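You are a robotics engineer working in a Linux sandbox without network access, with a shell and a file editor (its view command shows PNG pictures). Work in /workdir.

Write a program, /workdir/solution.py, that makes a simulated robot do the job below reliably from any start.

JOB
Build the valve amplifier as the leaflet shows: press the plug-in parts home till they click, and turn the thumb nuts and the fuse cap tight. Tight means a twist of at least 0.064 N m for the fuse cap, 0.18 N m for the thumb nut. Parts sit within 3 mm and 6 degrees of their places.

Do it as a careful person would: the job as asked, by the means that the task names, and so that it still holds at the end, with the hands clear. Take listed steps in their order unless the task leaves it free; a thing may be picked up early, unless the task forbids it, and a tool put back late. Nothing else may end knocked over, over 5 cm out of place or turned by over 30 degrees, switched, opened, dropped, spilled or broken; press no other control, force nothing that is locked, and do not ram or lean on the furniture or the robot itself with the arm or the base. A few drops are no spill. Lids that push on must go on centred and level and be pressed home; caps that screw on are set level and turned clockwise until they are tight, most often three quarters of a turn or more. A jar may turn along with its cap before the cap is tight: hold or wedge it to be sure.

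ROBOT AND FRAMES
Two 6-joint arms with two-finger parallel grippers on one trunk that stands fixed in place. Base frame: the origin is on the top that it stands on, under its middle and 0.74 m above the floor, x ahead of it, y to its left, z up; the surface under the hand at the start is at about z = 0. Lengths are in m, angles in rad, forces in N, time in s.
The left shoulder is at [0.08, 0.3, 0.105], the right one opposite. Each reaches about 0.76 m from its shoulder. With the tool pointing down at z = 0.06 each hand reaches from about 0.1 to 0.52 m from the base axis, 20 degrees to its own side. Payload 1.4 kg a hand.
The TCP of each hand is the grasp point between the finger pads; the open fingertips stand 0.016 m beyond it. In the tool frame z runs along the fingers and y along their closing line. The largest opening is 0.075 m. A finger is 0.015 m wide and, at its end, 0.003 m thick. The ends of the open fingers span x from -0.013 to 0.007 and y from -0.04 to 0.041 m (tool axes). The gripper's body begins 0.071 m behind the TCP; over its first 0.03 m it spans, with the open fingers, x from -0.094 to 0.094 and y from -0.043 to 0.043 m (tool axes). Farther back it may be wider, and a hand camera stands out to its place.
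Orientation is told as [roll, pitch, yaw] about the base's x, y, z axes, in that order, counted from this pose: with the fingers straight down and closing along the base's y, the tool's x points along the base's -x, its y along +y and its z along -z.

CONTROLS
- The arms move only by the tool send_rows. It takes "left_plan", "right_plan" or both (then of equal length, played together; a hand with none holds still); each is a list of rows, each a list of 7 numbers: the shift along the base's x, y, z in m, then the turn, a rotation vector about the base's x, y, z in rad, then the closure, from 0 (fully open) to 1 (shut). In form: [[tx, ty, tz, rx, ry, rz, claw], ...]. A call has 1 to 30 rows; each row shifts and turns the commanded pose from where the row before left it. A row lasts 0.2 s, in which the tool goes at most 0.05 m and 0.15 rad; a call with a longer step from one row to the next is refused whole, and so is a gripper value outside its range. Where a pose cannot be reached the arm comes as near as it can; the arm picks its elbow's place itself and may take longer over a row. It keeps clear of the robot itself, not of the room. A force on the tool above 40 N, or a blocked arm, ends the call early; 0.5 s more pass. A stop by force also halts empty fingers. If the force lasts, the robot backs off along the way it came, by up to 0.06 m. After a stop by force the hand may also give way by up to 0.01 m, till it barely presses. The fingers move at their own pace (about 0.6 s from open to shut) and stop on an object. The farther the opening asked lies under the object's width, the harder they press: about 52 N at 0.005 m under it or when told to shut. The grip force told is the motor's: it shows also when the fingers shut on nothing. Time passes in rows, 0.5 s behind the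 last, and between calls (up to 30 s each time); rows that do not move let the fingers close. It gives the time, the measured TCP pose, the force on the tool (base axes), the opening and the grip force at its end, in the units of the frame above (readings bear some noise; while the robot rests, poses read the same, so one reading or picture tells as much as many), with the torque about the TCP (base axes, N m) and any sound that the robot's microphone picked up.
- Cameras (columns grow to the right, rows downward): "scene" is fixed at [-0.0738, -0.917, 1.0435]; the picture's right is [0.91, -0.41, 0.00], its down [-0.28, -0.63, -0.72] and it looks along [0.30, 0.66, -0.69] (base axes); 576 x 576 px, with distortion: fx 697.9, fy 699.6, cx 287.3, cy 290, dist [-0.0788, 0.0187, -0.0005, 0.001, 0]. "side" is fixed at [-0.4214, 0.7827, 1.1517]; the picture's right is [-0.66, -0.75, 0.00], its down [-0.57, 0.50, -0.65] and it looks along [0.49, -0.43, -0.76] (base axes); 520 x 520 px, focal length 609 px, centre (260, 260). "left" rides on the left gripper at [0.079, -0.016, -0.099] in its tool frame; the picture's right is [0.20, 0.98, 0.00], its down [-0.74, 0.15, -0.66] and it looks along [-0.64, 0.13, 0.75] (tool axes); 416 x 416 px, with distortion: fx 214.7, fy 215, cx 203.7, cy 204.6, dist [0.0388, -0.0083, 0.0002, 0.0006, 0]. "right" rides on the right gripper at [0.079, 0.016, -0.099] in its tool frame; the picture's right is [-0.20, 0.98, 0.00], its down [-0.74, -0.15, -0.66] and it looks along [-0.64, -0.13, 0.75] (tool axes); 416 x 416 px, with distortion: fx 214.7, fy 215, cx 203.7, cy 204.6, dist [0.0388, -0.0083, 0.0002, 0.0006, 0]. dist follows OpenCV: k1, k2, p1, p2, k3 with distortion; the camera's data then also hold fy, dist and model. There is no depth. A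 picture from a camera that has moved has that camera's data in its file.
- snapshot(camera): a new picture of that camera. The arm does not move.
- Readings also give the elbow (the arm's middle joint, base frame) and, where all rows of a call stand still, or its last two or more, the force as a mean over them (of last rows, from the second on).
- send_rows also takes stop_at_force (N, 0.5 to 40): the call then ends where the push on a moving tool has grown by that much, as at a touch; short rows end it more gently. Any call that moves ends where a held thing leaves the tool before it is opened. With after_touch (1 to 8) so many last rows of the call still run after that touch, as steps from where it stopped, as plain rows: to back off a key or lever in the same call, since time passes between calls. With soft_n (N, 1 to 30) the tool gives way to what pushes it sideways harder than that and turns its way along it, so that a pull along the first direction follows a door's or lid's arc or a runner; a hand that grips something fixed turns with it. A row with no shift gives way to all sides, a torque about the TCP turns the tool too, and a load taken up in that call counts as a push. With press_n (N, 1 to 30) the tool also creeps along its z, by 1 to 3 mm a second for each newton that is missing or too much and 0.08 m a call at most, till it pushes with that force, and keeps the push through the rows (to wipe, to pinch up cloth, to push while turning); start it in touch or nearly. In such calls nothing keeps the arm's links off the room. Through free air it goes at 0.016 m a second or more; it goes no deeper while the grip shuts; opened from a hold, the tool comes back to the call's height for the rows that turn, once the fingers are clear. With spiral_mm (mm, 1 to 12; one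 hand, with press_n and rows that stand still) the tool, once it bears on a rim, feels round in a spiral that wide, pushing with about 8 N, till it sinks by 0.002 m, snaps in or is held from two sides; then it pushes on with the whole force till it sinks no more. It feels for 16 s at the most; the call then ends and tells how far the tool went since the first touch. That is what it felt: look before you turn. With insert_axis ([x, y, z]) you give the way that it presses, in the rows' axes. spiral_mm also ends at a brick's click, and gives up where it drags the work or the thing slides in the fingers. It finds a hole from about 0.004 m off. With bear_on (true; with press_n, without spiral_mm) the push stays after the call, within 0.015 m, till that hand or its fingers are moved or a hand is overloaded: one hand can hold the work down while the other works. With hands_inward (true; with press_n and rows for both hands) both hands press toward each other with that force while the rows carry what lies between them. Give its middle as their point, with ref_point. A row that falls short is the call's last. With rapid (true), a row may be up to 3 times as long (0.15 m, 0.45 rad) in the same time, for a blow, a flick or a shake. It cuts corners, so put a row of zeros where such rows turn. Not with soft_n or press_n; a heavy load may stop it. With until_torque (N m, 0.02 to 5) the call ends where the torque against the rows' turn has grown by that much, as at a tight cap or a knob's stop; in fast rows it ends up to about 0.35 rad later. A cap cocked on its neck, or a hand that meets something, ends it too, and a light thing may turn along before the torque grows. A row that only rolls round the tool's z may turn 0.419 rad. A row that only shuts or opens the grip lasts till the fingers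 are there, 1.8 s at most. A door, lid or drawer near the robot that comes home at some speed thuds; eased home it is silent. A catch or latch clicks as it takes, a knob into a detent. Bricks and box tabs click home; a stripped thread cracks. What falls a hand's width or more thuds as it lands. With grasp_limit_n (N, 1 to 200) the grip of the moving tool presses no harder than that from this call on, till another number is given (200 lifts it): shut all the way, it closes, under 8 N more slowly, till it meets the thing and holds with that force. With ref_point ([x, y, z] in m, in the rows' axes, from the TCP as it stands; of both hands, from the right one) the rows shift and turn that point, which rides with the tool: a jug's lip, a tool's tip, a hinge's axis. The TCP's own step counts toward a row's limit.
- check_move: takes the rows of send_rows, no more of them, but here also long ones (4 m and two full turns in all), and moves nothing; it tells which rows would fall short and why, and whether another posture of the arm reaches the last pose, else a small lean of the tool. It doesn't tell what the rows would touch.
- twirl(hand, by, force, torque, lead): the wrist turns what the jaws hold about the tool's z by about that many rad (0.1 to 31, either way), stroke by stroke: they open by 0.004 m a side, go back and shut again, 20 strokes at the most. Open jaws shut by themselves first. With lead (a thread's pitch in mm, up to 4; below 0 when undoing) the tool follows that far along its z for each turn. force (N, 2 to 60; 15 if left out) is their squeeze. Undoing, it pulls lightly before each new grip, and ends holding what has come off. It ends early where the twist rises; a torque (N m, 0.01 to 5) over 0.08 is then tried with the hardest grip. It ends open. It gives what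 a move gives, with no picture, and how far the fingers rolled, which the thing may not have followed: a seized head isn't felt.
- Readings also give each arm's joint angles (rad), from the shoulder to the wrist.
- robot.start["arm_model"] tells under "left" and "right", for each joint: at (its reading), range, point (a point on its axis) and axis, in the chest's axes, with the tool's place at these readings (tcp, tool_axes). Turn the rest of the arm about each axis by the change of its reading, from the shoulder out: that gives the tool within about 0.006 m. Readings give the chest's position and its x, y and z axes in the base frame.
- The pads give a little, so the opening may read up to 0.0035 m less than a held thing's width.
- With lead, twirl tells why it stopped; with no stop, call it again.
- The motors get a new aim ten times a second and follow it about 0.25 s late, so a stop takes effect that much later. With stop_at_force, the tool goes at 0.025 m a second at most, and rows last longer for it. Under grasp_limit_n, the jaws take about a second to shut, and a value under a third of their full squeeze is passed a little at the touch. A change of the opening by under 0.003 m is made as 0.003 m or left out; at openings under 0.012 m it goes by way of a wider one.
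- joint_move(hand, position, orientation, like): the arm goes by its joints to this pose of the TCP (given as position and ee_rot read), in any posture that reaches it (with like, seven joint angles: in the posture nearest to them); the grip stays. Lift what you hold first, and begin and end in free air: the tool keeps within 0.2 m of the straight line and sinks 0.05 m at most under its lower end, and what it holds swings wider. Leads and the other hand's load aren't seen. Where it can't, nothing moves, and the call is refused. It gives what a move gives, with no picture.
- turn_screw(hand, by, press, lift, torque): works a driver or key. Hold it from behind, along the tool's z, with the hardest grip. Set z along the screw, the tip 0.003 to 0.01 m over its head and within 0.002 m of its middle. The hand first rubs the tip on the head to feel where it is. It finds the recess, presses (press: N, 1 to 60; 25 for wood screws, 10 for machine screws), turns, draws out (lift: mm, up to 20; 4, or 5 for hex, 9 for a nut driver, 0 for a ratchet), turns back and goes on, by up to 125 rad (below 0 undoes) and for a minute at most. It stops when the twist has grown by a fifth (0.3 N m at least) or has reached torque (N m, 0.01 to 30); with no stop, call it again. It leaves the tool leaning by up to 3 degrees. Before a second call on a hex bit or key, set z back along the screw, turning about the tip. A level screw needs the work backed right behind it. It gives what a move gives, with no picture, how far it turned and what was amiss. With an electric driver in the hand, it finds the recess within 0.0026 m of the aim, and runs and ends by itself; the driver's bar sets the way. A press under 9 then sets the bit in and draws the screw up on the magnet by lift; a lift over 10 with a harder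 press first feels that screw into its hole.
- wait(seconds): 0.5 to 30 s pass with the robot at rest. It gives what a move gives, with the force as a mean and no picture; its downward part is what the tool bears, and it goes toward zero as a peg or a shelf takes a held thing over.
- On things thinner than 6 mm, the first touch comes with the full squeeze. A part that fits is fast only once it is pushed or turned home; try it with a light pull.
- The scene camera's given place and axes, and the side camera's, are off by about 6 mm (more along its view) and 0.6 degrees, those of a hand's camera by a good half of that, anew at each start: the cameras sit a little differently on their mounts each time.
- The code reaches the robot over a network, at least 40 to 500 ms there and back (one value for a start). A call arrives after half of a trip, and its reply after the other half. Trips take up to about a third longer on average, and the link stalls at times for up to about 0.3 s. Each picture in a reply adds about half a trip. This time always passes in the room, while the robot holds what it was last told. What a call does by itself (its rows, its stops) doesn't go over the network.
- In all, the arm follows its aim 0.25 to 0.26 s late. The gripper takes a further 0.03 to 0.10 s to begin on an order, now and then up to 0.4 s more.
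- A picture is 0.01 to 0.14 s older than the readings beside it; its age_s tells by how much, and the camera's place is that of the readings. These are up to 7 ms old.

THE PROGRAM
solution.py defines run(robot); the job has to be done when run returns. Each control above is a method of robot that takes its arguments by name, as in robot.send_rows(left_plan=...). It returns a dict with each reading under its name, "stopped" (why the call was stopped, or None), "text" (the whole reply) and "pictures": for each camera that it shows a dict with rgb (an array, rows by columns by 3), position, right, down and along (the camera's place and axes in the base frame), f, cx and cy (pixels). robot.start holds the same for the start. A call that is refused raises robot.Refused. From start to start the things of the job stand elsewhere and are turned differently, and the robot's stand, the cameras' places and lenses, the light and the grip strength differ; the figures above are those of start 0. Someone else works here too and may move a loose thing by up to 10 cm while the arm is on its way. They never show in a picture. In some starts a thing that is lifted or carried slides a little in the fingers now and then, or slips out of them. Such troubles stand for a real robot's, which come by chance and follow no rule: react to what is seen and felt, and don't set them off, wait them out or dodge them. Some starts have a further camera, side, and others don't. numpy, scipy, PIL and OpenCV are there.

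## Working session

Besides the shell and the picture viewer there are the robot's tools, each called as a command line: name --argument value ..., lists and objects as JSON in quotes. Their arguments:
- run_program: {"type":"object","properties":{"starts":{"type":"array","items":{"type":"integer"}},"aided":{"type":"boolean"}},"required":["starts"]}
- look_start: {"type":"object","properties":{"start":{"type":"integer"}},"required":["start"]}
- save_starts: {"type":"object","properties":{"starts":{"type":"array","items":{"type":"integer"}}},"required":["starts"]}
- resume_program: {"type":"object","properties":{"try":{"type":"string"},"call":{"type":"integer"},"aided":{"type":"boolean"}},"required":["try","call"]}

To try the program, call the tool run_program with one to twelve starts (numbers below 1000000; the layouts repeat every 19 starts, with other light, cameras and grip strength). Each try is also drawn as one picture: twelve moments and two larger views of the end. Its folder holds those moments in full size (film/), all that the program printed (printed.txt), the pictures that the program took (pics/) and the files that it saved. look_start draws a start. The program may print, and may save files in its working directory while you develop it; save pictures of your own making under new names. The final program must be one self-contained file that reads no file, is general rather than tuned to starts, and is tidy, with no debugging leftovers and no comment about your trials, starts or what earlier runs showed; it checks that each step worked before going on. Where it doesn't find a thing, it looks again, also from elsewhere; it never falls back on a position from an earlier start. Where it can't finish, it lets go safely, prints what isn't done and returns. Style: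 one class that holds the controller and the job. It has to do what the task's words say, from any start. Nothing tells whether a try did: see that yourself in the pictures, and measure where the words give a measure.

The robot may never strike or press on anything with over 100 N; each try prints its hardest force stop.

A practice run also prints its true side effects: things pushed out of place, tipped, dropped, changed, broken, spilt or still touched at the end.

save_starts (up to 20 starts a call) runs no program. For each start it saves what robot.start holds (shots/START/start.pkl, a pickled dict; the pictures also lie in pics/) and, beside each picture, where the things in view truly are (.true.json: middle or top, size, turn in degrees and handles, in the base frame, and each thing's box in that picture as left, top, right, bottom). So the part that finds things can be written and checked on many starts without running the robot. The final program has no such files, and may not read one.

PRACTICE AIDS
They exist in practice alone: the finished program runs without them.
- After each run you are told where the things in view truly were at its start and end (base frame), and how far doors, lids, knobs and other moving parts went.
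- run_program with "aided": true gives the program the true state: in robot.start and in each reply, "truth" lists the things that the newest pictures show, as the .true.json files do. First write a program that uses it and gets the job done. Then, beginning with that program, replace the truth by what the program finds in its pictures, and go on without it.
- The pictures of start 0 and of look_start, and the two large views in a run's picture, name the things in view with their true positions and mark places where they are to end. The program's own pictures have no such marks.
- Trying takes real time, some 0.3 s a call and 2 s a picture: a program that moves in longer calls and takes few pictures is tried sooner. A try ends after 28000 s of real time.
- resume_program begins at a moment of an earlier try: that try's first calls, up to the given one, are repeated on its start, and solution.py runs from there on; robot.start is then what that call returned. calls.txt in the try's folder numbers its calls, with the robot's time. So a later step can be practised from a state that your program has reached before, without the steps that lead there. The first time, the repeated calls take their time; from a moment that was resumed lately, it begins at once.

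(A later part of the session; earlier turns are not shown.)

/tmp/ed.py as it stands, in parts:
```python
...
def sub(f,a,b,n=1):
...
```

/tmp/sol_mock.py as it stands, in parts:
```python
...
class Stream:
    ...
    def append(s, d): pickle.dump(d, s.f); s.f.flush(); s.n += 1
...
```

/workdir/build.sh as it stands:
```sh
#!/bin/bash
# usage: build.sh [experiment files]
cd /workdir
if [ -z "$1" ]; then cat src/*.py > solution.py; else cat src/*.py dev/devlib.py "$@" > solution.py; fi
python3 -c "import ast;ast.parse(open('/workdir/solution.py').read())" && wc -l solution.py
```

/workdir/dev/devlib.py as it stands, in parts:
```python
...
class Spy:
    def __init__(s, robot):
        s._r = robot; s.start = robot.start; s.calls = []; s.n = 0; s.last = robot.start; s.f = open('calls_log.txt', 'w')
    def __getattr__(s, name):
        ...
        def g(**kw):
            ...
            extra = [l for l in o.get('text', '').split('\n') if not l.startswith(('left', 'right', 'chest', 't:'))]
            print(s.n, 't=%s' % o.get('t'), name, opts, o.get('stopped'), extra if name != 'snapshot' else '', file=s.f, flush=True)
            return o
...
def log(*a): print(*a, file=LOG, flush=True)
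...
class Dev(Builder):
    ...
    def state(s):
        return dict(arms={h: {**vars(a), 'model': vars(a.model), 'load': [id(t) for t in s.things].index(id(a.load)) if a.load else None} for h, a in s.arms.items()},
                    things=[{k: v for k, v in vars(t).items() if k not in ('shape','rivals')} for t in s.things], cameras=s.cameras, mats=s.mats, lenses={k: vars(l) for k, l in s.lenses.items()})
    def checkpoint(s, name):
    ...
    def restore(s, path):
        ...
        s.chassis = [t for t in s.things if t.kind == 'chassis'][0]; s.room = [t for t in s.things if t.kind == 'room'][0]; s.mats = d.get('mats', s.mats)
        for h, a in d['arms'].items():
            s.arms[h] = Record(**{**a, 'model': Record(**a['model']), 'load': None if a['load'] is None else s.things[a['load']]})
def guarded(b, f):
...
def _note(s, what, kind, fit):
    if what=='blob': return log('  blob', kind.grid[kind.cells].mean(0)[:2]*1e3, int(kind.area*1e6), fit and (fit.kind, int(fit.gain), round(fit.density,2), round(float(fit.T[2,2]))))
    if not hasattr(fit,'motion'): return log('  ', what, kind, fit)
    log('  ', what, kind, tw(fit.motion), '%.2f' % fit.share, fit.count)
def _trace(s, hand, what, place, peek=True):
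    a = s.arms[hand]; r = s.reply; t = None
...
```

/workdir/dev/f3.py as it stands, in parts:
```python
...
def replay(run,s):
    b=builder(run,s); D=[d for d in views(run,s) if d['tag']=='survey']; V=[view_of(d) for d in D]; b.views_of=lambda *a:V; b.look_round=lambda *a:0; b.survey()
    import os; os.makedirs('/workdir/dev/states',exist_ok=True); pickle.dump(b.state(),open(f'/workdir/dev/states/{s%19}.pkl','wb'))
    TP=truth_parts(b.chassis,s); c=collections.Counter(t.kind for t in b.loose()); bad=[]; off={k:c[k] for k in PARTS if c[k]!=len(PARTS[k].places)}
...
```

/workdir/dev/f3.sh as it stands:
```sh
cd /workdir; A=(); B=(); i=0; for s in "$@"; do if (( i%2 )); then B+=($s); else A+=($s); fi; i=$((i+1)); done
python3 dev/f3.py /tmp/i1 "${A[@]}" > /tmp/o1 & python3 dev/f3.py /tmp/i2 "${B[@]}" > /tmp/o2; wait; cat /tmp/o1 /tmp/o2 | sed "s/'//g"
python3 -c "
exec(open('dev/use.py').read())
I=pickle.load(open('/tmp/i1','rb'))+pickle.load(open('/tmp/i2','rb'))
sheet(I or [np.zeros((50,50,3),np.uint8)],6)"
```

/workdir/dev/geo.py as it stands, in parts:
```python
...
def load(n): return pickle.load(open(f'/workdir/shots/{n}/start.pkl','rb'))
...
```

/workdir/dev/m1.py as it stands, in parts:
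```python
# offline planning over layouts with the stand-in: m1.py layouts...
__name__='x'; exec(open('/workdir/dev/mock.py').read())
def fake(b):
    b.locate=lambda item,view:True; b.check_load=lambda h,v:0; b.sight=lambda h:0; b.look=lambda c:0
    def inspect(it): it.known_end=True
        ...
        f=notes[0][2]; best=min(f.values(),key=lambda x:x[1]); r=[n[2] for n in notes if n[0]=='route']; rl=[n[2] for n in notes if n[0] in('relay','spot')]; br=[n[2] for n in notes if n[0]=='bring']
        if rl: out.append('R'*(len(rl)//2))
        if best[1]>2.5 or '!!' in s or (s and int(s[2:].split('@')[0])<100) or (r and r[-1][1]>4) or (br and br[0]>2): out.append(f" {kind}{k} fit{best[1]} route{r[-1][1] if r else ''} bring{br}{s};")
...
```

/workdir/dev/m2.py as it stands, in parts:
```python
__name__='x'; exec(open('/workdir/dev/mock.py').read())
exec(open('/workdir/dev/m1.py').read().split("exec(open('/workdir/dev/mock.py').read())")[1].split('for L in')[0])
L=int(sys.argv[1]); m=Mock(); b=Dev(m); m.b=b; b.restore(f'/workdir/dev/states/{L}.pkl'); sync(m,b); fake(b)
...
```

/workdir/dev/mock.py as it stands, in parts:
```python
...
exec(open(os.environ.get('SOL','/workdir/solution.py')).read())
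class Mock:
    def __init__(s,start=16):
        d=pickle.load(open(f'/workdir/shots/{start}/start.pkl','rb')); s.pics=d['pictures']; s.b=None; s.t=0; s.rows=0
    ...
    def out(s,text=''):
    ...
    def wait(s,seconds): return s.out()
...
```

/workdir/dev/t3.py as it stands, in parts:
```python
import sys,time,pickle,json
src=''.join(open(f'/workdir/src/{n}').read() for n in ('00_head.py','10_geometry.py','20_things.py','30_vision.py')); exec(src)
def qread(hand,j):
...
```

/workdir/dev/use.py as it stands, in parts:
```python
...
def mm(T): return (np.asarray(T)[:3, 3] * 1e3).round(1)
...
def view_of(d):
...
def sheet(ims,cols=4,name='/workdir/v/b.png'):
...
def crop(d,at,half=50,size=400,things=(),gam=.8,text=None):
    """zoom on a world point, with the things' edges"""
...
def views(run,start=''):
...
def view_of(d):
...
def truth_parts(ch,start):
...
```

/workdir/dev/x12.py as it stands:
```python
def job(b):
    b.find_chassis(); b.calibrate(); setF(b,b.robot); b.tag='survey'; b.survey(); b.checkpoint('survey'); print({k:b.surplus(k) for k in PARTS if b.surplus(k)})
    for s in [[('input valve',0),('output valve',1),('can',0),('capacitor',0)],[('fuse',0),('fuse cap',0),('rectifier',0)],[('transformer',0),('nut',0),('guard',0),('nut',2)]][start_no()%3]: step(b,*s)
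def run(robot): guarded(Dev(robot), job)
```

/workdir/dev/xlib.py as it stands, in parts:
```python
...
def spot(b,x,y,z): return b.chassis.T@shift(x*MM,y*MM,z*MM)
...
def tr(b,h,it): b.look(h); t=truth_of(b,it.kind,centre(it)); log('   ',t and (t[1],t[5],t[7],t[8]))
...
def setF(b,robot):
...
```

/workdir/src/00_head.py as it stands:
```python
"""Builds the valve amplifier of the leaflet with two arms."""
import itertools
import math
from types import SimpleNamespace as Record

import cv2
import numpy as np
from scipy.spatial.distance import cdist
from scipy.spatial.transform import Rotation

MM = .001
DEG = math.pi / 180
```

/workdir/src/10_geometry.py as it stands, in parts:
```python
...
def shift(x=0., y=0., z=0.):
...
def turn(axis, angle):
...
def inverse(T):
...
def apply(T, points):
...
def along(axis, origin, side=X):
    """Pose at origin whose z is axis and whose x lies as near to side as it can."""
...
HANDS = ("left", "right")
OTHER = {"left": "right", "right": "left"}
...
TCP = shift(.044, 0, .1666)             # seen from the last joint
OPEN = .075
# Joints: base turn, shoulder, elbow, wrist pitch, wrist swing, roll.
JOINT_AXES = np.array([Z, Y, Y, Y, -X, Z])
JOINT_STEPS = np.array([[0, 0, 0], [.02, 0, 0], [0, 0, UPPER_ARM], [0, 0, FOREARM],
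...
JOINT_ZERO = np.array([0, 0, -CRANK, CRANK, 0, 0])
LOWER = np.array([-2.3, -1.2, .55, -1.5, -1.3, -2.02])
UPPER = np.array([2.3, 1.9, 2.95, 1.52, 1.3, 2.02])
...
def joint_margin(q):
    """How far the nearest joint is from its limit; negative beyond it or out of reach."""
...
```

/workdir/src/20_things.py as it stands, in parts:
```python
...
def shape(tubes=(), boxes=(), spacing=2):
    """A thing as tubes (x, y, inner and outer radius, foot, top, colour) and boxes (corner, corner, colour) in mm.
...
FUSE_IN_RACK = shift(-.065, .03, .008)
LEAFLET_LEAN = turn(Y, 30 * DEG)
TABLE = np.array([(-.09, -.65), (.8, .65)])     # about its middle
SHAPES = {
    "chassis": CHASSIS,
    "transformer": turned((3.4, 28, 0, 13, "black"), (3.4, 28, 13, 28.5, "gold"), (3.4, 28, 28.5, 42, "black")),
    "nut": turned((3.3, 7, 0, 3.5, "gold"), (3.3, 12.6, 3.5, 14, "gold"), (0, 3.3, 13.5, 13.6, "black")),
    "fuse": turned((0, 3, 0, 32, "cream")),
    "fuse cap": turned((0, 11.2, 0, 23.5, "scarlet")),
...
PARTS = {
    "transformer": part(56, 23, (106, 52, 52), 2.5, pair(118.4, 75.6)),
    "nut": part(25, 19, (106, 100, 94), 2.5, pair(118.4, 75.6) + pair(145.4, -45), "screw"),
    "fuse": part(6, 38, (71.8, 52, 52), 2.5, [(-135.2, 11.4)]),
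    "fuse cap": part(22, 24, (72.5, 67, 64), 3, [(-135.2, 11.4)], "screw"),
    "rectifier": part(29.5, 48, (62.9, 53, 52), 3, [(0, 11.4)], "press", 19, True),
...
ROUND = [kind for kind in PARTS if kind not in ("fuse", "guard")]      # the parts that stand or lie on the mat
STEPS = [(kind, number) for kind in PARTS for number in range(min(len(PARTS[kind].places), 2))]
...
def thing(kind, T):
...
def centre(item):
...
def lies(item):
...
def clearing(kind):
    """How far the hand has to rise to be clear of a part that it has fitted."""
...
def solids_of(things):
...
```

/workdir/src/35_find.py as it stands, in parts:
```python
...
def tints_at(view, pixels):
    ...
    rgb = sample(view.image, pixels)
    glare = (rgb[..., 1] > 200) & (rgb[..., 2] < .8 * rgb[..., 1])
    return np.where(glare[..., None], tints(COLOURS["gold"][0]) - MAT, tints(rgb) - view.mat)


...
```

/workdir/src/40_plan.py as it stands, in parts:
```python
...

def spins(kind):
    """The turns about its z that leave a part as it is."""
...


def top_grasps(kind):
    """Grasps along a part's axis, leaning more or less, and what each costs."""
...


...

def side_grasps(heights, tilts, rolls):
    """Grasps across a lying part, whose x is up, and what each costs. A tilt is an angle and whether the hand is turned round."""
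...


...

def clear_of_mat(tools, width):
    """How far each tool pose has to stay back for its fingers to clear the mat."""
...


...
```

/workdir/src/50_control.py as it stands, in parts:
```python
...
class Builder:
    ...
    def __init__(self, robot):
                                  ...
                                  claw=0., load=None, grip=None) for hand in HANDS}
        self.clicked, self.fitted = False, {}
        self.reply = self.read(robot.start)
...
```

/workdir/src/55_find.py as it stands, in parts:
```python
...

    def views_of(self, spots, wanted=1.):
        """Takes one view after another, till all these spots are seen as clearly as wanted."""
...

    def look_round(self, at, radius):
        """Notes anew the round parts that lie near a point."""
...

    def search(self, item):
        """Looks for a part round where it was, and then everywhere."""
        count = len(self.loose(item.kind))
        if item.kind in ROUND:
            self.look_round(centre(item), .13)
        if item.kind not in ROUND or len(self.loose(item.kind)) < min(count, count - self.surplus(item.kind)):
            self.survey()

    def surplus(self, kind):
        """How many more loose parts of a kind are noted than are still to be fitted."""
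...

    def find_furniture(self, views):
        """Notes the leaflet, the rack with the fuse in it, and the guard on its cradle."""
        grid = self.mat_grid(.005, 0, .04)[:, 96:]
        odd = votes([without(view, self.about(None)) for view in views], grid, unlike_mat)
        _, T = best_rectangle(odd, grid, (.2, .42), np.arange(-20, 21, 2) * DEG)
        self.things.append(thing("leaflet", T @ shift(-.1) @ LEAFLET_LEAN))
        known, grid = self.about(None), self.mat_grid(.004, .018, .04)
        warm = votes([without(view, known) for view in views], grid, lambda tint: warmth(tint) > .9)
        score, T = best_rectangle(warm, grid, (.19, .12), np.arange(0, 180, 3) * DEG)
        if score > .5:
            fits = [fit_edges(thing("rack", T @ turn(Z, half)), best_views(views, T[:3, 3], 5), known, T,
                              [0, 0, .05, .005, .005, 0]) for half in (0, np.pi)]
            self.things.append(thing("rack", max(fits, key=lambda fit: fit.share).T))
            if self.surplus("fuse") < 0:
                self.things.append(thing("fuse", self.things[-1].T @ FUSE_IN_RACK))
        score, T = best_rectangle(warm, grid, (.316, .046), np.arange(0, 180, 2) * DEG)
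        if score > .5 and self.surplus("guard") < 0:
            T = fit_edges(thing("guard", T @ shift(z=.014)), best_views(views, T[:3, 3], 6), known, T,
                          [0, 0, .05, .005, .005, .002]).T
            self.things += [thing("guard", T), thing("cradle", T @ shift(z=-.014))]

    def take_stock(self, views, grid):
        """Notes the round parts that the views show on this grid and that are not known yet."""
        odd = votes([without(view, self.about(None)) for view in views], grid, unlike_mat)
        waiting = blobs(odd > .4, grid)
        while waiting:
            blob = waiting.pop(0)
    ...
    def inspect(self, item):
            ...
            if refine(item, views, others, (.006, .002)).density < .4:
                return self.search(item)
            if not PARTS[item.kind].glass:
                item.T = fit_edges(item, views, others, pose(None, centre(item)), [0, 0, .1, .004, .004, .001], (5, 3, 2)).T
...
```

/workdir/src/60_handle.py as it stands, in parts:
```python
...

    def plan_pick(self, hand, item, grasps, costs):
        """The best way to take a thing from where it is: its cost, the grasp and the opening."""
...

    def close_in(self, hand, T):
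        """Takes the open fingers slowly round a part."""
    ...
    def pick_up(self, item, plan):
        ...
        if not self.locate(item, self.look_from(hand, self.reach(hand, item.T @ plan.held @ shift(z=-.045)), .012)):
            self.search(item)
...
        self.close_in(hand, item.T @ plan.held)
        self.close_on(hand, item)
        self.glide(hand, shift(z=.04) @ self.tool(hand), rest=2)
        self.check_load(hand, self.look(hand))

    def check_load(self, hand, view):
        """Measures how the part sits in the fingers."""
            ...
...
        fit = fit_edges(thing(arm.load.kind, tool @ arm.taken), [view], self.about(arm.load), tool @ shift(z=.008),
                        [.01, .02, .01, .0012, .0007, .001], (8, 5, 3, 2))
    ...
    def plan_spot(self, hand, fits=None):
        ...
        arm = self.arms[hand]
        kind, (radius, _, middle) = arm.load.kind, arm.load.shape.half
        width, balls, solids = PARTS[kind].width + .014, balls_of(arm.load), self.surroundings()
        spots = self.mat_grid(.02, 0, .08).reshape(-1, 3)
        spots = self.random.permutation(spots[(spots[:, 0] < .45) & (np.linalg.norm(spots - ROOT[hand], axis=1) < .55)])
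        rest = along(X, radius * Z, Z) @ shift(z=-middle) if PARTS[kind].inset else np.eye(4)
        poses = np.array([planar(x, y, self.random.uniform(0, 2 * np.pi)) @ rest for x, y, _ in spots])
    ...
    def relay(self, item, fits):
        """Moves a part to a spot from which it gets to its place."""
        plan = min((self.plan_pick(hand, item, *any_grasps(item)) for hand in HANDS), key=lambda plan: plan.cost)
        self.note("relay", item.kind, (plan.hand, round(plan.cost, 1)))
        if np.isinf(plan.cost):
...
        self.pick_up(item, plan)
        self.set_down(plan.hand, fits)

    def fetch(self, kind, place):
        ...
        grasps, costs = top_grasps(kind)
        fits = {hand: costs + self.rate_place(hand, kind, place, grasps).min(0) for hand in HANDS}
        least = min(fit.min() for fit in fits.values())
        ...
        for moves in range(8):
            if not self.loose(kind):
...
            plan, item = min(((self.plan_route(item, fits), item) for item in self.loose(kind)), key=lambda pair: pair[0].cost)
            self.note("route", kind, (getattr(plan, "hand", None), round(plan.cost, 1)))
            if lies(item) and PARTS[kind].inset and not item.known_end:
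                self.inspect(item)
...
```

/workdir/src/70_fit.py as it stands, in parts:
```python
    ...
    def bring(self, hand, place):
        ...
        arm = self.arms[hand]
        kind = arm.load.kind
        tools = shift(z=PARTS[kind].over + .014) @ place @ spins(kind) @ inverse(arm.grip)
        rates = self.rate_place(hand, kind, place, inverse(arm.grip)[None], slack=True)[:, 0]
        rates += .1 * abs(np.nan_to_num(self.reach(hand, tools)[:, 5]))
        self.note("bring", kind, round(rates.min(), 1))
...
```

```bash
cd /workdir; python3 - <<'EOF'
exec(open('/workdir/dev/ed.py').read())
sub('00_head.py','import itertools\n','import functools\nimport itertools\n')
between('40_plan.py','def spins(','def top_grasps(','''def spins(kind, count=30):
    """The turns about its z that leave a part as it is."""
    return turns(2 if kind == "guard" else count)


''')
between('40_plan.py','def side_grasps(','def clear_of_mat(','''def side_grasps(heights, tilts, rolls, skews=(0,)):
    """Grasps across a lying part, whose x is up, and what each costs. A tilt is an angle and whether the hand is turned round."""
    options = list(itertools.product(heights, tilts, rolls, skews))
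    return (np.array([shift(z=height) @ turn(X, skew * DEG) @ turn(Z, roll * DEG) @ grasp(0, (90 + tilt) * DEG) @ turn(Z, np.pi * back)
                      for height, (tilt, back), roll, skew in options]),
            np.array([(tilt / 50) ** 2 + (roll / 20) ** 2 + (skew / 18) ** 2 for _, (tilt, _), roll, skew in options]))


def lying(kind):
    """The pose of a round part that lies at the origin, along x."""
    radius, _, middle = SHAPES[kind].half
    return along(X, radius * Z, Z) @ shift(z=-middle)


@functools.lru_cache(None)
def foot_grasps(giver, kind):
    """Grasps by the foot of a lying part, and what each costs together with each top grasp of the other hand."""
    grasps, costs = side_grasps([PARTS[kind].inset], [(0, 0), (15, 0), (-15, 0), (28, 0), (30, 1), (40, 1)], (0, -10, 10, -20, 20))
    held = grasps @ shifts(-Z, clear_of_mat(lying(kind) @ grasps, PARTS[kind].width + .022))
    tops = top_grasps(kind)[0]
    meetings = np.array([meeting_grasps(giver, inverse(T), kind, tops, np.zeros(len(tops)))[1] for T in held])
    return grasps, costs[:, None] + meetings.reshape(len(held), 2, -1).min(1) / 2


def all_round(kind, grasps, costs):
    """These grasps from all sides."""
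    return (spins(kind)[:, None] @ grasps).reshape(-1, 4, 4), np.tile(costs, len(spins(kind)))


def any_grasps(item):
    """Grasps that are good enough to move a part to a better spot."""
    middle = item.shape.middle[2]
    if item.kind == "guard":
        return all_round(item.kind, *top_grasps(item.kind))
    if lies(item):
        heights = middle + max(middle - 14 * MM, 0) * np.array([0, -.5, .5, -1, 1])
        grasps, costs = side_grasps(heights, itertools.product(range(-50, 51, 10), (0, 1)), range(-32, 33, 8), (0, -25, 25))
        return grasps, costs + np.repeat(abs(heights - middle) * 15, len(costs) // 5)
    leans = np.arange(-60, 61, 10)
    grasps = np.array([grasp(max(middle, 2 * middle - 16 * MM), lean * DEG, 4 * MM) for lean in leans])
    return all_round(item.kind, grasps if item.T[2, 2] > 0 else shift(z=2 * middle) @ turn(X, np.pi) @ grasps, (leans / 35) ** 2)


''')
sub('10_geometry.py','LOWER = np.array([-2.3, -1.2, .55, -1.5, -1.3, -2.02])','LOWER = np.array([-2.3, -1.2, .45, -1.5, -1.3, -2.02])')
sub('10_geometry.py','OPEN = .075\n','OPEN = .075\nLIFT = .025                             # how far a part is lifted straight off what it lies on\n')
between('60_handle.py','    def plan_pick(','    def close_in(','''    def plan_pick(self, hand, item, grasps, costs, slack=False):
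        """The best way to take a thing from where it is: its cost, the grasp and the opening."""
        best = Record(hand=hand, cost=np.inf)
        for spare, cost in ((.022, 0), (.014, .3), (.008, .9)):
            width = min(PARTS[item.kind].width + spare, OPEN)
            back = clear_of_mat(item.T @ grasps, width)
            held = grasps @ shifts(-Z, back)
            rates = costs + cost + (np.maximum(back - .007, 0) / .005) ** 2
            fair = np.nonzero((back < .0135) & (abs(held[:, 2, 1]) * .04 < spare))[0]
            for some in np.array_split(fair[np.argsort(rates[fair])], len(fair) // 200 + 1):
                some = some[rates[some] < best.cost]
                if len(some):
                    tools = (item.T @ held[some])[:, None]
                    lines = np.concatenate([tools @ shifts(-Z, (0, .015, .045)), shift(z=LIFT) @ tools], 1)
                    totals = rates[some] + self.rate_lines(hand, lines, width, [item], slack)
                    if totals.min() < best.cost:
                        best = Record(hand=hand, cost=totals.min(), held=held[some[totals.argmin()]], width=width)
        return best

    def rate_place(self, hand, kind, tools, slack=False):
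        """What speaks against fitting a part with these poses of the tool, which are given for the part at height zero."""
        spec = PARTS[kind]
        heights = np.linspace(spec.seat, max(spec.over + .014, spec.seat + clearing(kind)), 5)
        lines = shifts(Z, heights) @ tools[..., None, :, :]
        return self.rate_lines(hand, lines.reshape(-1, 5, 4, 4), spec.width + .012, slack=slack).reshape(tools.shape[:-2])

    def plan_route(self, item, fits):
        """The best way to take a part such that it gets to its place; fits tells what each top grasp costs there."""
        plans = [Record(cost=np.inf)]
        for hand in HANDS:
            if item.T[2, 2] > .7:
                plans.append(self.plan_pick(hand, item, *all_round(item.kind, top_grasps(item.kind)[0], fits[hand])))
            elif lies(item) and PARTS[item.kind].inset:
                grasps, costs = foot_grasps(hand, item.kind)
                plans.append(self.plan_pick(hand, item, grasps, (costs + fits[OTHER[hand]]).min(1)))
        return min(plans, key=lambda plan: plan.cost)

    def close_on(self, hand, item):
        """Shuts the fingers on a part, which centres it between them and turns it square to them."""
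        arm, spec = self.arms[hand], PARTS[item.kind]
        self.set_fingers(hand, 0, grasp_limit_n=200)
        if abs(arm.width - spec.width) > .004:
            raise RuntimeError(f"the {hand} hand missed the {item.kind}")
        grip, flat = inverse(self.tool(hand)) @ item.T, np.array([1, 0, 1])
        pinched = -grip[:3, 3] @ grip[:3, 2]
        grip = along(grip[:3, 2] * flat, apply(grip, pinched * Z) * flat, grip[:3, 0] * (flat if item.kind == "guard" else 1))
        arm.load, arm.grip, arm.taken = item, *[grip @ shift(z=-pinched)] * 2

''')
sub('60_handle.py','self.glide(hand, shift(z=.04) @ self.tool(hand), rest=2)','self.glide(hand, shift(z=LIFT) @ self.tool(hand), rest=2)')
sub('60_handle.py','''        kind, (radius, _, middle) = arm.load.kind, arm.load.shape.half
''','''        kind = arm.load.kind
''')
sub('60_handle.py','rest = along(X, radius * Z, Z) @ shift(z=-middle) if PARTS[kind].inset else np.eye(4)','rest = lying(kind) if PARTS[kind].inset else np.eye(4)')
sub('60_handle.py','''        plan = min((self.plan_pick(hand, item, *any_grasps(item)) for hand in HANDS), key=lambda plan: plan.cost)
        self.note("relay", item.kind, (plan.hand, round(plan.cost, 1)))
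        if np.isinf(plan.cost):
            raise RuntimeError(f"no hand gets hold of the {item.kind}")
        self.pick_up(item, plan)
        self.set_down(plan.hand, fits)
''','''        for slack in (False, True):
            plan = min((self.plan_pick(hand, item, *any_grasps(item), slack) for hand in HANDS), key=lambda plan: plan.cost)
            self.note("relay", item.kind, (plan.hand, round(plan.cost, 1)))
            if np.isfinite(plan.cost):
                self.pick_up(item, plan)
                return self.set_down(plan.hand, fits)
        raise RuntimeError(f"no hand gets hold of the {item.kind}")
''')
sub('60_handle.py','self.rate_place(hand, kind, place, grasps).min(0)','self.rate_place(hand, kind, place @ spins(kind)[:, None] @ grasps).min(0)')
sub('70_fit.py','''        tools = shift(z=PARTS[kind].over + .014) @ place @ spins(kind) @ inverse(arm.grip)
        rates = self.rate_place(hand, kind, place, inverse(arm.grip)[None], slack=True)[:, 0]
''','''        tools = place @ spins(kind, 90) @ inverse(arm.grip)
        rates, tools = self.rate_place(hand, kind, tools, slack=True), shift(z=PARTS[kind].over + .014) @ tools
''')
sub('dev/m1.py',"if rl: out.append('R'*(len(rl)//2))","if rl: out.append('R'*(len(rl)//2)+''.join('(%s %s)'%(n[1],n[2][1]) for n in notes if n[0]=='relay' and n[2][1]>5))")
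EOF
python3 - <<'EOF'
# clean the offline states with the truth
import pickle,numpy as np,sys
exec(open('/workdir/dev/use.py').read())
for L in (0,8,9,12,16):
    st=pickle.load(open(f'/workdir/dev/states/{L}.pkl','rb')); S=st['things']; import collections
    c=collections.Counter(t['kind'] for t in S); off={k:c[k]-len(PARTS[k].places) for k in PARTS if c[k]!=len(PARTS[k].places)}; print(L,off)
    for k,v in off.items():
        if v>0: print('  ',[(k,(apply(t['T'],SHAPES[k].middle)*1e3).round(),round(t['gain'])) for t in S if t['kind']==k])
EOF
```

```text
0 {'input valve': 1}
   [('input valve', array([468., 338.,  11.]), 946), ('input valve', array([277., 289.,  11.]), 1224), ('input valve', array([ 52., -13.,  11.]), 689)]
8 {'output valve': 1}
   [('output valve', array([ -19., -355.,   11.]), 763), ('output valve', array([667., 498.,  11.]), 1884), ('output valve', array([144., 536.,  11.]), 1740)]
9 {'nut': -1, 'knob': 1}
   [('knob', array([263.,   8.,  10.]), 1601), ('knob', array([ 81., -53.,  10.]), 1301), ('knob', array([53., 65., 10.]), 494)]
12 {'nut': -1}
16 {'input valve': -1, 'output valve': 1}
   [('output valve', array([504.,  59.,  11.]), 1747), ('output valve', array([158., 284.,  11.]), 1310), ('output valve', array([286., 124.,  11.]), 1225)]
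```

```bash
cd /workdir; ./build.sh dev/xlib.py dev/x12.py; bash dev/f3.sh 19 27 28 31 35; python3 - <<'EOF'
exec(open('/workdir/dev/use.py').read())
D=[d for d in views('022','31') if d['tag']=='survey']; V=[view_of(d) for d in D]
st=pickle.load(open('/workdir/dev/states/12.pkl','rb')); T=[thing(t['kind'],t['T']) for t in st['things'] if t['kind']!='room']
at=np.array([.458,-.036,.007]); B=best_views(V,at,6)
sheet([crop(D[[id(x) for x in V].index(id(v))],at,90,330,[t for t in T if np.linalg.norm(centre(t)-at)<.4]) for v in B],3,'/workdir/v/c.png')
print([(t.kind,mm(t.T)) for t in T if t.kind in('leaflet','nut','chassis')])
EOF
```

```text
2133 solution.py
19 {} []
28 {nut: 3} [28 nut>knob 123 0]
35 {} []
27 {} []
31 {nut: 3} [31 rectifier>rectifier 2 81, 31 can>can 1 87, 31 nut>knob 97 0, 31 can>can 3 93]
[('chassis', array([324.6, 156.8,   0. ])), ('leaflet', array([575.2, 113. ,   0. ])), ('nut', array([280.6, -91.4,   0. ])), ('nut', array([389.4, -56. ,   0. ])), ('nut', array([459.4, -34. ,   0. ]))]
```

View /workdir/v/c.png

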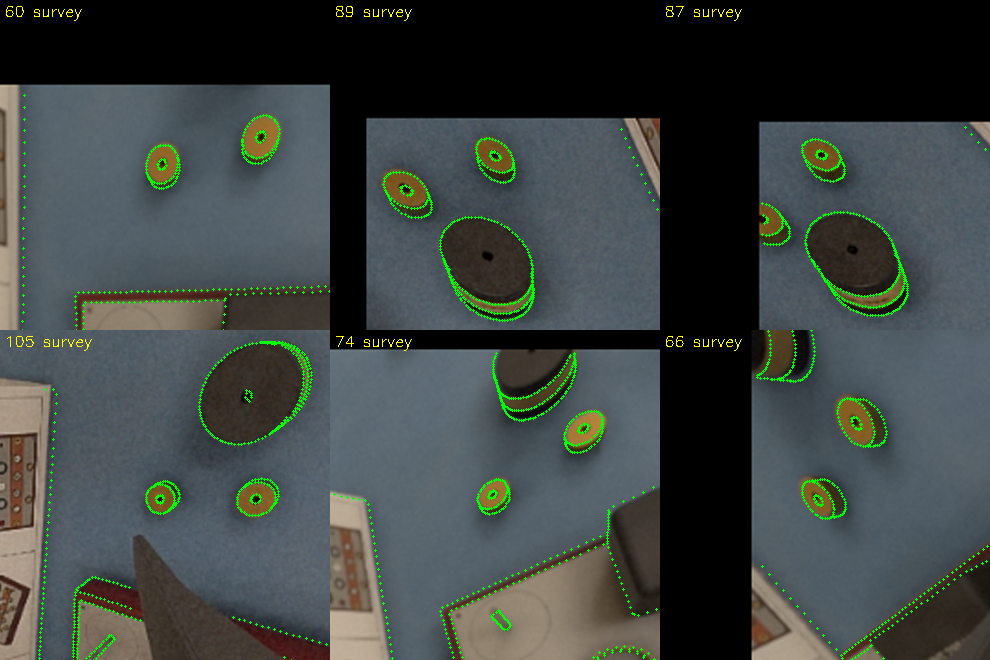

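View /workdir/v/b.png

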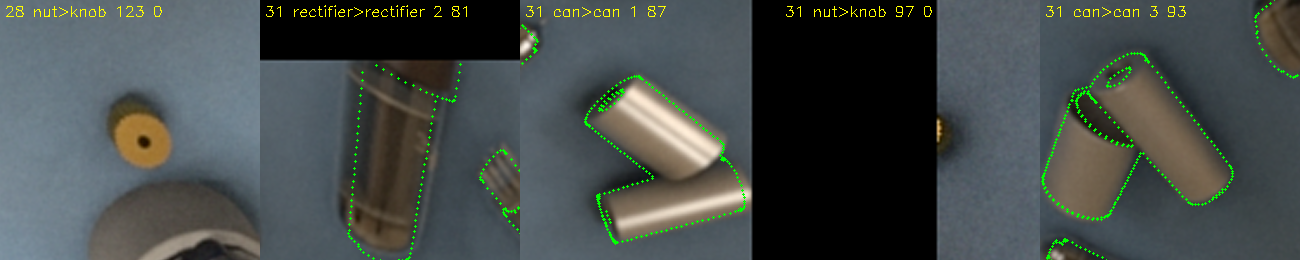

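```bash
cd /workdir; cat > dev/f6.py <<'EOF'
exec(open('/workdir/dev/use.py').read())
ims=[]
for run,s,kind in (('021',28,'nut'),('022',31,'nut')):
    D=[d for d in views(run,s) if d['tag']=='survey']; V=[view_of(d) for d in D]
    st=pickle.load(open(f'/workdir/dev/states/{s%19}.pkl','rb')); T=[thing(t['kind'],t['T']) for t in st['things'] if t['kind']!='room']
    TP=[t for t in truth_parts(T[[t.kind for t in T].index('chassis')],s) if t.kind==kind]
    t=max(TP,key=lambda t:min(np.linalg.norm(centre(t)-centre(u)) for u in T)); at=centre(t); print(s,at*1e3,len(V))
    B=best_views(V,at,4); print([round(float(clarity_in(v,at[None])[0]),2) for v in B])
    for v in B:
        d=dict(D[[id(x) for x in V].index(id(v))]); d['rgb']=(d['rgb']*(.5+.5*v.mask[...,None])).astype(np.uint8)
        ims.append(crop(d,at,70,300,[t]))
    for k in ('nut','knob'):
        print(k,[(int(m.gain),round(m.density,2),round(m.seen,2)) for v in [B[:3]]+[[v] for v in B] for m in [refine(thing(k,t.T),v,T)]])
sheet(ims,4)
EOF
python3 dev/f6.py
```

```text
28 [51.1 66.9  7. ] 31
[0.83, 0.71, 0.6, 0.59]
nut [(379, np.float64(0.67), np.float64(1.0)), (1726, np.float64(3.03), np.float64(1.0)), (-356, np.float64(-0.63), np.float64(1.0)), (-494, np.float64(-0.89), np.float64(1.0)), (1448, np.float64(3.01), np.float64(0.85))]
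knob [(509, np.float64(0.7), np.float64(1.0)), (1285, np.float64(1.7), np.float64(1.0)), (121, np.float64(0.17), np.float64(1.0)), (4, np.float64(0.01), np.float64(1.0)), (1357, np.float64(2.18), np.float64(0.82))]
31 [ 117.7 -184.9    7. ] 29
[0.0, 0.0, 0.0, 0.0]
nut [(75, np.float64(1.87), np.float64(0.11)), (75, np.float64(1.87), np.float64(0.11)), (0, np.float64(0.0), 0.0), (0, np.float64(0.0), 0.0), (0, np.float64(0.0), 0.0)]
knob [(55, np.float64(1.1), np.float64(0.11)), (55, np.float64(1.1), np.float64(0.11)), (0, np.float64(0.0), 0.0), (0, np.float64(0.0), 0.0), (0, np.float64(0.0), 0.0)]
```

View /workdir/v/b.png

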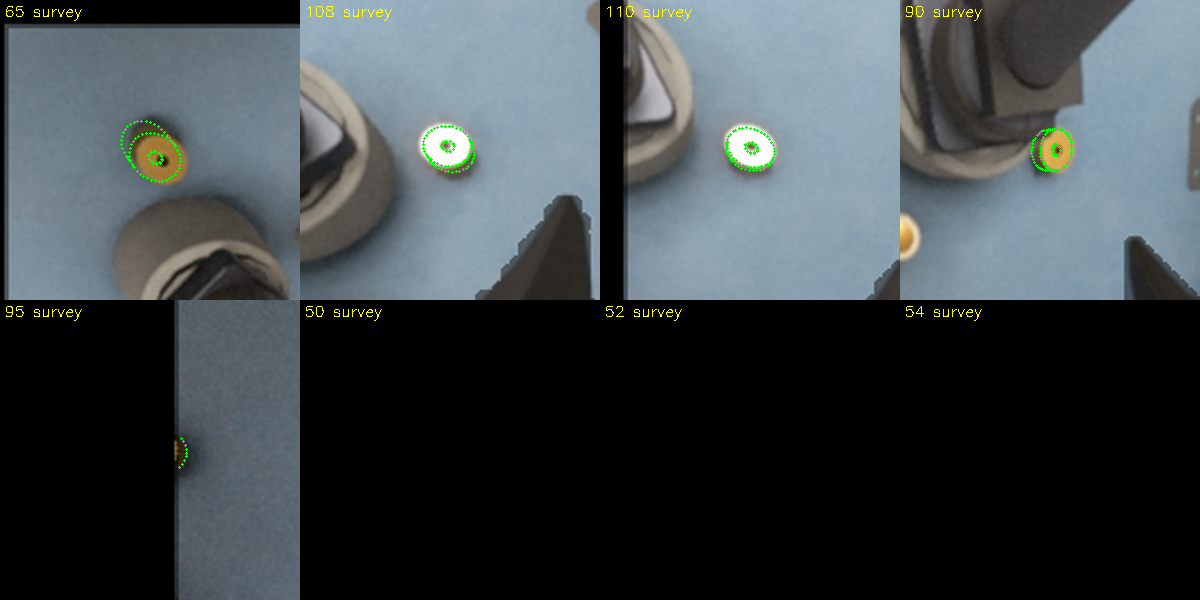

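```bash
cd /workdir; python3 - <<'EOF'
exec(open('/workdir/dev/ed.py').read())
sub('35_find.py','glare = (rgb[..., 1] > 200) & (rgb[..., 2] < .8 * rgb[..., 1])','glare = (rgb[..., 1] > 200) & ((rgb[..., 2] < .8 * rgb[..., 1]) | (rgb[..., 0] > 235))')
between('55_find.py','    def views_of(','    def look_round(','''    def views_of(self, spots, wanted=1., earlier=()):
        """Takes one view after another, till all these spots are seen as clearly as wanted."""
        big = [item for item in self.things if item.kind in ("chassis", "stand")]
        spots = spots.reshape(-1, 3)
        spots = spots[gap_to_solids(spots, 0, solids_of(big)) > .01]
        lack = np.maximum(wanted - sum((clarity_in(without(view, big), spots) for view in earlier), np.zeros(len(spots))), 0)
        owner, views = np.where(spots[:, 1] > 0, *HANDS), list(earlier)
        for hand in HANDS:
            postures, cameras = self.lookouts(hand, .165, 4000)
            local, shown = self.in_sight(hand, cameras, spots)
            hopes = (shown * clarity(cameras[:, None, :3, 3], local[..., 2], spots)).astype(np.float32)
            for _ in range(25):
                gains = np.minimum(hopes, lack) @ (lack * ((owner == hand) | (hand == HANDS[1])))
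                some = np.argsort(-gains / (1 + 2 * np.linalg.norm((postures - self.posture(hand)) * LEVERS, axis=1)))[:100]
                some = some[self.is_clear(hand, postures[some], .03)]
                if not len(some) or gains[some[0]] < 1.2 * wanted:
                    break
                views.append(self.look_from(hand, postures[some[0]], .025))
                lack = np.maximum(lack - clarity_in(without(views[-1], big), spots), 0)
                hopes[:, hopes[some[0]] > 0] *= .85
                hopes[some[0]] = 0
        return views

    def survey(self):
        """Looks the whole mat over and notes anew everything that lies on it; more closely where a part is missing."""
        views = []
        for wanted in (1., 2.):
            views = self.views_of(self.mat_grid(.03, .01, .06), wanted, views)
            self.forget(self.loose())
            self.find_furniture(views)
            self.take_stock(views, self.mat_grid(.002, .01, .03))
            self.check_stock()
            if all(self.surplus(kind) == 0 for kind in PARTS):
                break

''')
between('55_find.py','    def search(','    def surplus(','''    def search(self, item):
        """Looks for a part round where it was, and then everywhere."""
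        if item.kind in ROUND:
            self.look_round(centre(item), .13)
            self.check_stock()
        if item.kind not in ROUND or self.surplus(item.kind) < 0:
            self.survey()

''')
between('55_find.py','    def find_furniture(','    def take_stock(','''    def find_furniture(self, views):
        """Notes the leaflet, the rack with the fuse in it, and the guard, which comes on a cradle."""
        self.forget([item for item in self.things if item.kind in ("leaflet", "rack")])
        grid = self.mat_grid(.005, 0, .04)[:, 96:]
        odd = votes([without(view, self.about(None)) for view in views], grid, unlike_mat)
        _, T = best_rectangle(odd, grid, (.2, .42), np.arange(-20, 21, 2) * DEG)
        self.things.append(thing("leaflet", T @ shift(-.1) @ LEAFLET_LEAN))
        known, grid = [item for item in self.about(None) if item.kind != "cradle"], self.mat_grid(.004, .018, .04)
        warm = votes([without(view, known) for view in views], grid, lambda tint: warmth(tint) > .9)
        score, T = best_rectangle(warm, grid, (.19, .12), np.arange(0, 180, 3) * DEG)
        if score > .5:
            fits = [fit_edges(thing("rack", T @ turn(Z, half)), best_views(views, T[:3, 3], 5), known, T,
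                              [0, 0, .05, .005, .005, 0]) for half in (0, np.pi)]
            self.things.append(thing("rack", max(fits, key=lambda fit: fit.share).T))
            if self.surplus("fuse") < 0:
                self.things.append(thing("fuse", self.things[-1].T @ FUSE_IN_RACK))
        score, T = best_rectangle(warm, grid, (.316, .046), np.arange(0, 180, 2) * DEG)
        if score > .5 and self.surplus("guard") < 0:
            fits = [fit_edges(thing("guard", T @ shift(z=height)), best_views(views, T[:3, 3], 6), known, T,
                              [0, 0, .05, .005, .005, .001], (10, 6, 4, 2, 2)) for height in (0, CRADLE)]
            self.things.append(thing("guard", max(fits, key=lambda fit: fit.share).T))
            if self.things[-1].T[2, 3] > CRADLE / 2:
                self.forget([item for item in self.things if item.kind == "cradle"])
                self.things.append(thing("cradle", self.things[-1].T @ shift(z=-CRADLE)))

''')
sub('20_things.py','LEAFLET_LEAN =','CRADLE = .014                                   # the height at which the guard lies on it\nLEAFLET_LEAN =')
sub('55_find.py','''                return self.search(item)
''','''                raise RuntimeError(f"the {item.kind} is not where it was")
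''')
sub('60_handle.py','''            self.search(item)
            raise''','''            raise''')
sub('60_handle.py','''            if not self.loose(kind):
                raise RuntimeError(f"no {kind} is to be seen")
''','''            if not self.loose(kind):
                self.survey()
            if not self.loose(kind):
                raise RuntimeError(f"no {kind} is to be seen")
''')
sub('60_handle.py','''            self.note("route", kind''','''            self.in_work = item
            self.note("route", kind''')
sub('50_control.py','self.clicked, self.fitted = False, {}','self.clicked, self.fitted, self.in_work = False, {}, None')
between('60_handle.py','    def check_load(','        fit = fit_edges(thing(arm.load.kind','''    def holds(self, hand):
        arm = self.arms[hand]
        return arm.load is not None and abs(arm.width - PARTS[arm.load.kind].width) < .004

    def check_load(self, hand, view):
        """Measures how the part sits in the fingers."""
        arm, tool = self.arms[hand], self.tool(hand)
        if not self.holds(hand):
            raise RuntimeError(f"the {arm.load.kind} slipped out of the {hand} hand")
''')
open('/workdir/src/80_job.py','a').write('''
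    def free_hands(self):
        """Brings both arms back from whatever they were at: empty fingers draw back, and a held part is set down."""
        self.reply = self.read(self.robot.wait(seconds=1))
        for hand, arm in self.arms.items():
            if not self.holds(hand):
                arm.load = None
                if arm.claw == 1:
                    self.set_fingers(hand, min(arm.width + .014, OPEN))
                back = self.reach(hand, self.tool(hand) @ shifts(-Z, (.015, .03)))
                if not self.is_clear(hand, [self.posture(hand)], .02) and joint_margin(back).min() > 0:
                    self.drive(hand, back, pace=.5)
        for hand, arm in self.arms.items():
            if arm.load:
                self.park(OTHER[hand])
                self.set_down(hand)
                self.in_work = None

    def recover(self):
        """Frees the hands, and looks for the part that they were at."""
        self.free_hands()
        if self.in_work is not None and not self.in_work.fitted:
            self.search(self.in_work)
        self.in_work = None

    def persist(self, action, *arguments, attempts=8):
        """Tries something again and again, with a recovery after each failure."""
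        for attempt in range(attempts):
            try:
                if attempt:
                    self.recover()
                return action(*arguments)
            except (RuntimeError, self.robot.Refused) as trouble:
                self.note("TROUBLE", "", trouble)
                print(f"Trouble: {trouble}.")
        raise RuntimeError("too many failures")

    def run(self):
        steps = list(STEPS)
        try:
            for action in (self.find_chassis, self.calibrate, self.survey):
                self.persist(action)
            while steps:
                self.persist(self.do_step, *steps[0])
                steps.pop(0)
        except RuntimeError:
            print("Not done:", ", ".join(f"{kind} {number + 1}" for kind, number in steps))
        for action, arguments in ((self.free_hands, ()), (self.park, ("left",)), (self.park, ("right",))):
            try:
                action(*arguments)
            except (RuntimeError, self.robot.Refused) as trouble:
                print(f"Trouble: {trouble}.")


def run(robot):
    Builder(robot).run()
''')
sub('dev/devlib.py',"s._r = robot; s.start = robot.start;","s._r = robot; s.Refused=getattr(robot,'Refused',KeyError); s.start = robot.start;")
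sub('dev/devlib.py',"cameras=s.cameras, mats=s.mats,","fitted={k:[id(t) for t in s.things].index(id(v)) for k,v in s.fitted.items()}, cameras=s.cameras, mats=s.mats,")
sub('dev/devlib.py',"        for h, a in d['arms'].items():","        s.fitted={k:s.things[i] for k,i in d.get('fitted',{}).items()}\n        for h, a in d['arms'].items():")
sub('dev/devlib.py',"    if not hasattr(fit,'motion')","""    if what=='TROUBLE':
        import traceback; return log('TROUBLE n',s.robot.n,fit,[f.name for f in traceback.extract_tb(fit.__traceback__)][1:])
    if not hasattr(fit,'motion')""")
sub('dev/devlib.py',"peek=True","peek=False")
sub('dev/devlib.py',"print(s.n, 't=%s'","""odd=[l for l in extra if name!='snapshot' and not l.startswith(('stops so far','heard: snap')) and 'torque grew' not in l and l.strip()]
            if odd: log('   TEXT n',s.n,name,str(odd)[:300])
            print(s.n, 't=%s'""")
open('dev/x14.py','w').write('''
_step=Builder.do_step
def do_step(b,kind,k):
    log('=====',kind,k,'t',b.robot.last.get('t') or b.reply['t']); b.tag=kind
    if not os.path.exists('state_%s%d.pkl'%(kind.replace(' ',''),k)): b.checkpoint('%s%d'%(kind.replace(' ',''),k))
    _step(b,kind,k)
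    if hasattr(b,'F'): tr(b,min(HANDS,key=lambda h:np.linalg.norm(b.tool(h)[:3,3]-centre(b.fitted[kind,k]))),b.fitted[kind,k])
_survey=Builder.survey
def survey(b):
    first=not hasattr(b,'surveyed'); b.surveyed=1; b.tag='survey'
    if first: setF(b,b.robot)
    _survey(b); log('SURVEY',{k:b.surplus(k) for k in PARTS if b.surplus(k)})
    if first: b.checkpoint('survey')
Dev.do_step=do_step; Dev.survey=survey
def job(b): b.run(); print('fitted',len(b.fitted))
def run(robot): guarded(Dev(robot), job)
''')
sub('dev/m1.py',"b.look=lambda c:0","b.look=lambda c:0; b.survey=b.search=lambda *a:0")
sub('dev/mock.py',"class Mock:","class Mock:\n    Refused=KeyError")
EOF
./build.sh dev/xlib.py dev/x14.py; bash dev/f3.sh 28 ;  D=1 timeout 500 dev/m1.sh $(seq 0 18) | cut -c1-700
```

```text
2221 solution.py
28 {} []
    h=b.fetch(kind,P); it=b.arms[h].load; b.insert(h,P)
    h=b.fetch(kind,P); it=b.arms[h].load; b.insert(h,P)
  File "/workdir/dev/m1.py", line 27, in <module>
  File "/workdir/dev/m1.py", line 27, in <module>
  File "<string>", line 1545, in plan_route
  File "<string>", line 1545, in plan_route
  File "<string>", line 1726, in <genexpr>
  File "<string>", line 1726, in <genexpr>
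  File "<string>", line 1726, in fetch
  File "<string>", line 1726, in fetch
  File "<string>", line 944, in foot_grasps
  File "<string>", line 944, in foot_grasps
Traceback (most recent call last):
Traceback (most recent call last):
TypeError: lying() missing 1 required positional argument: 'start'
TypeError: lying() missing 1 required positional argument: 'start'
```

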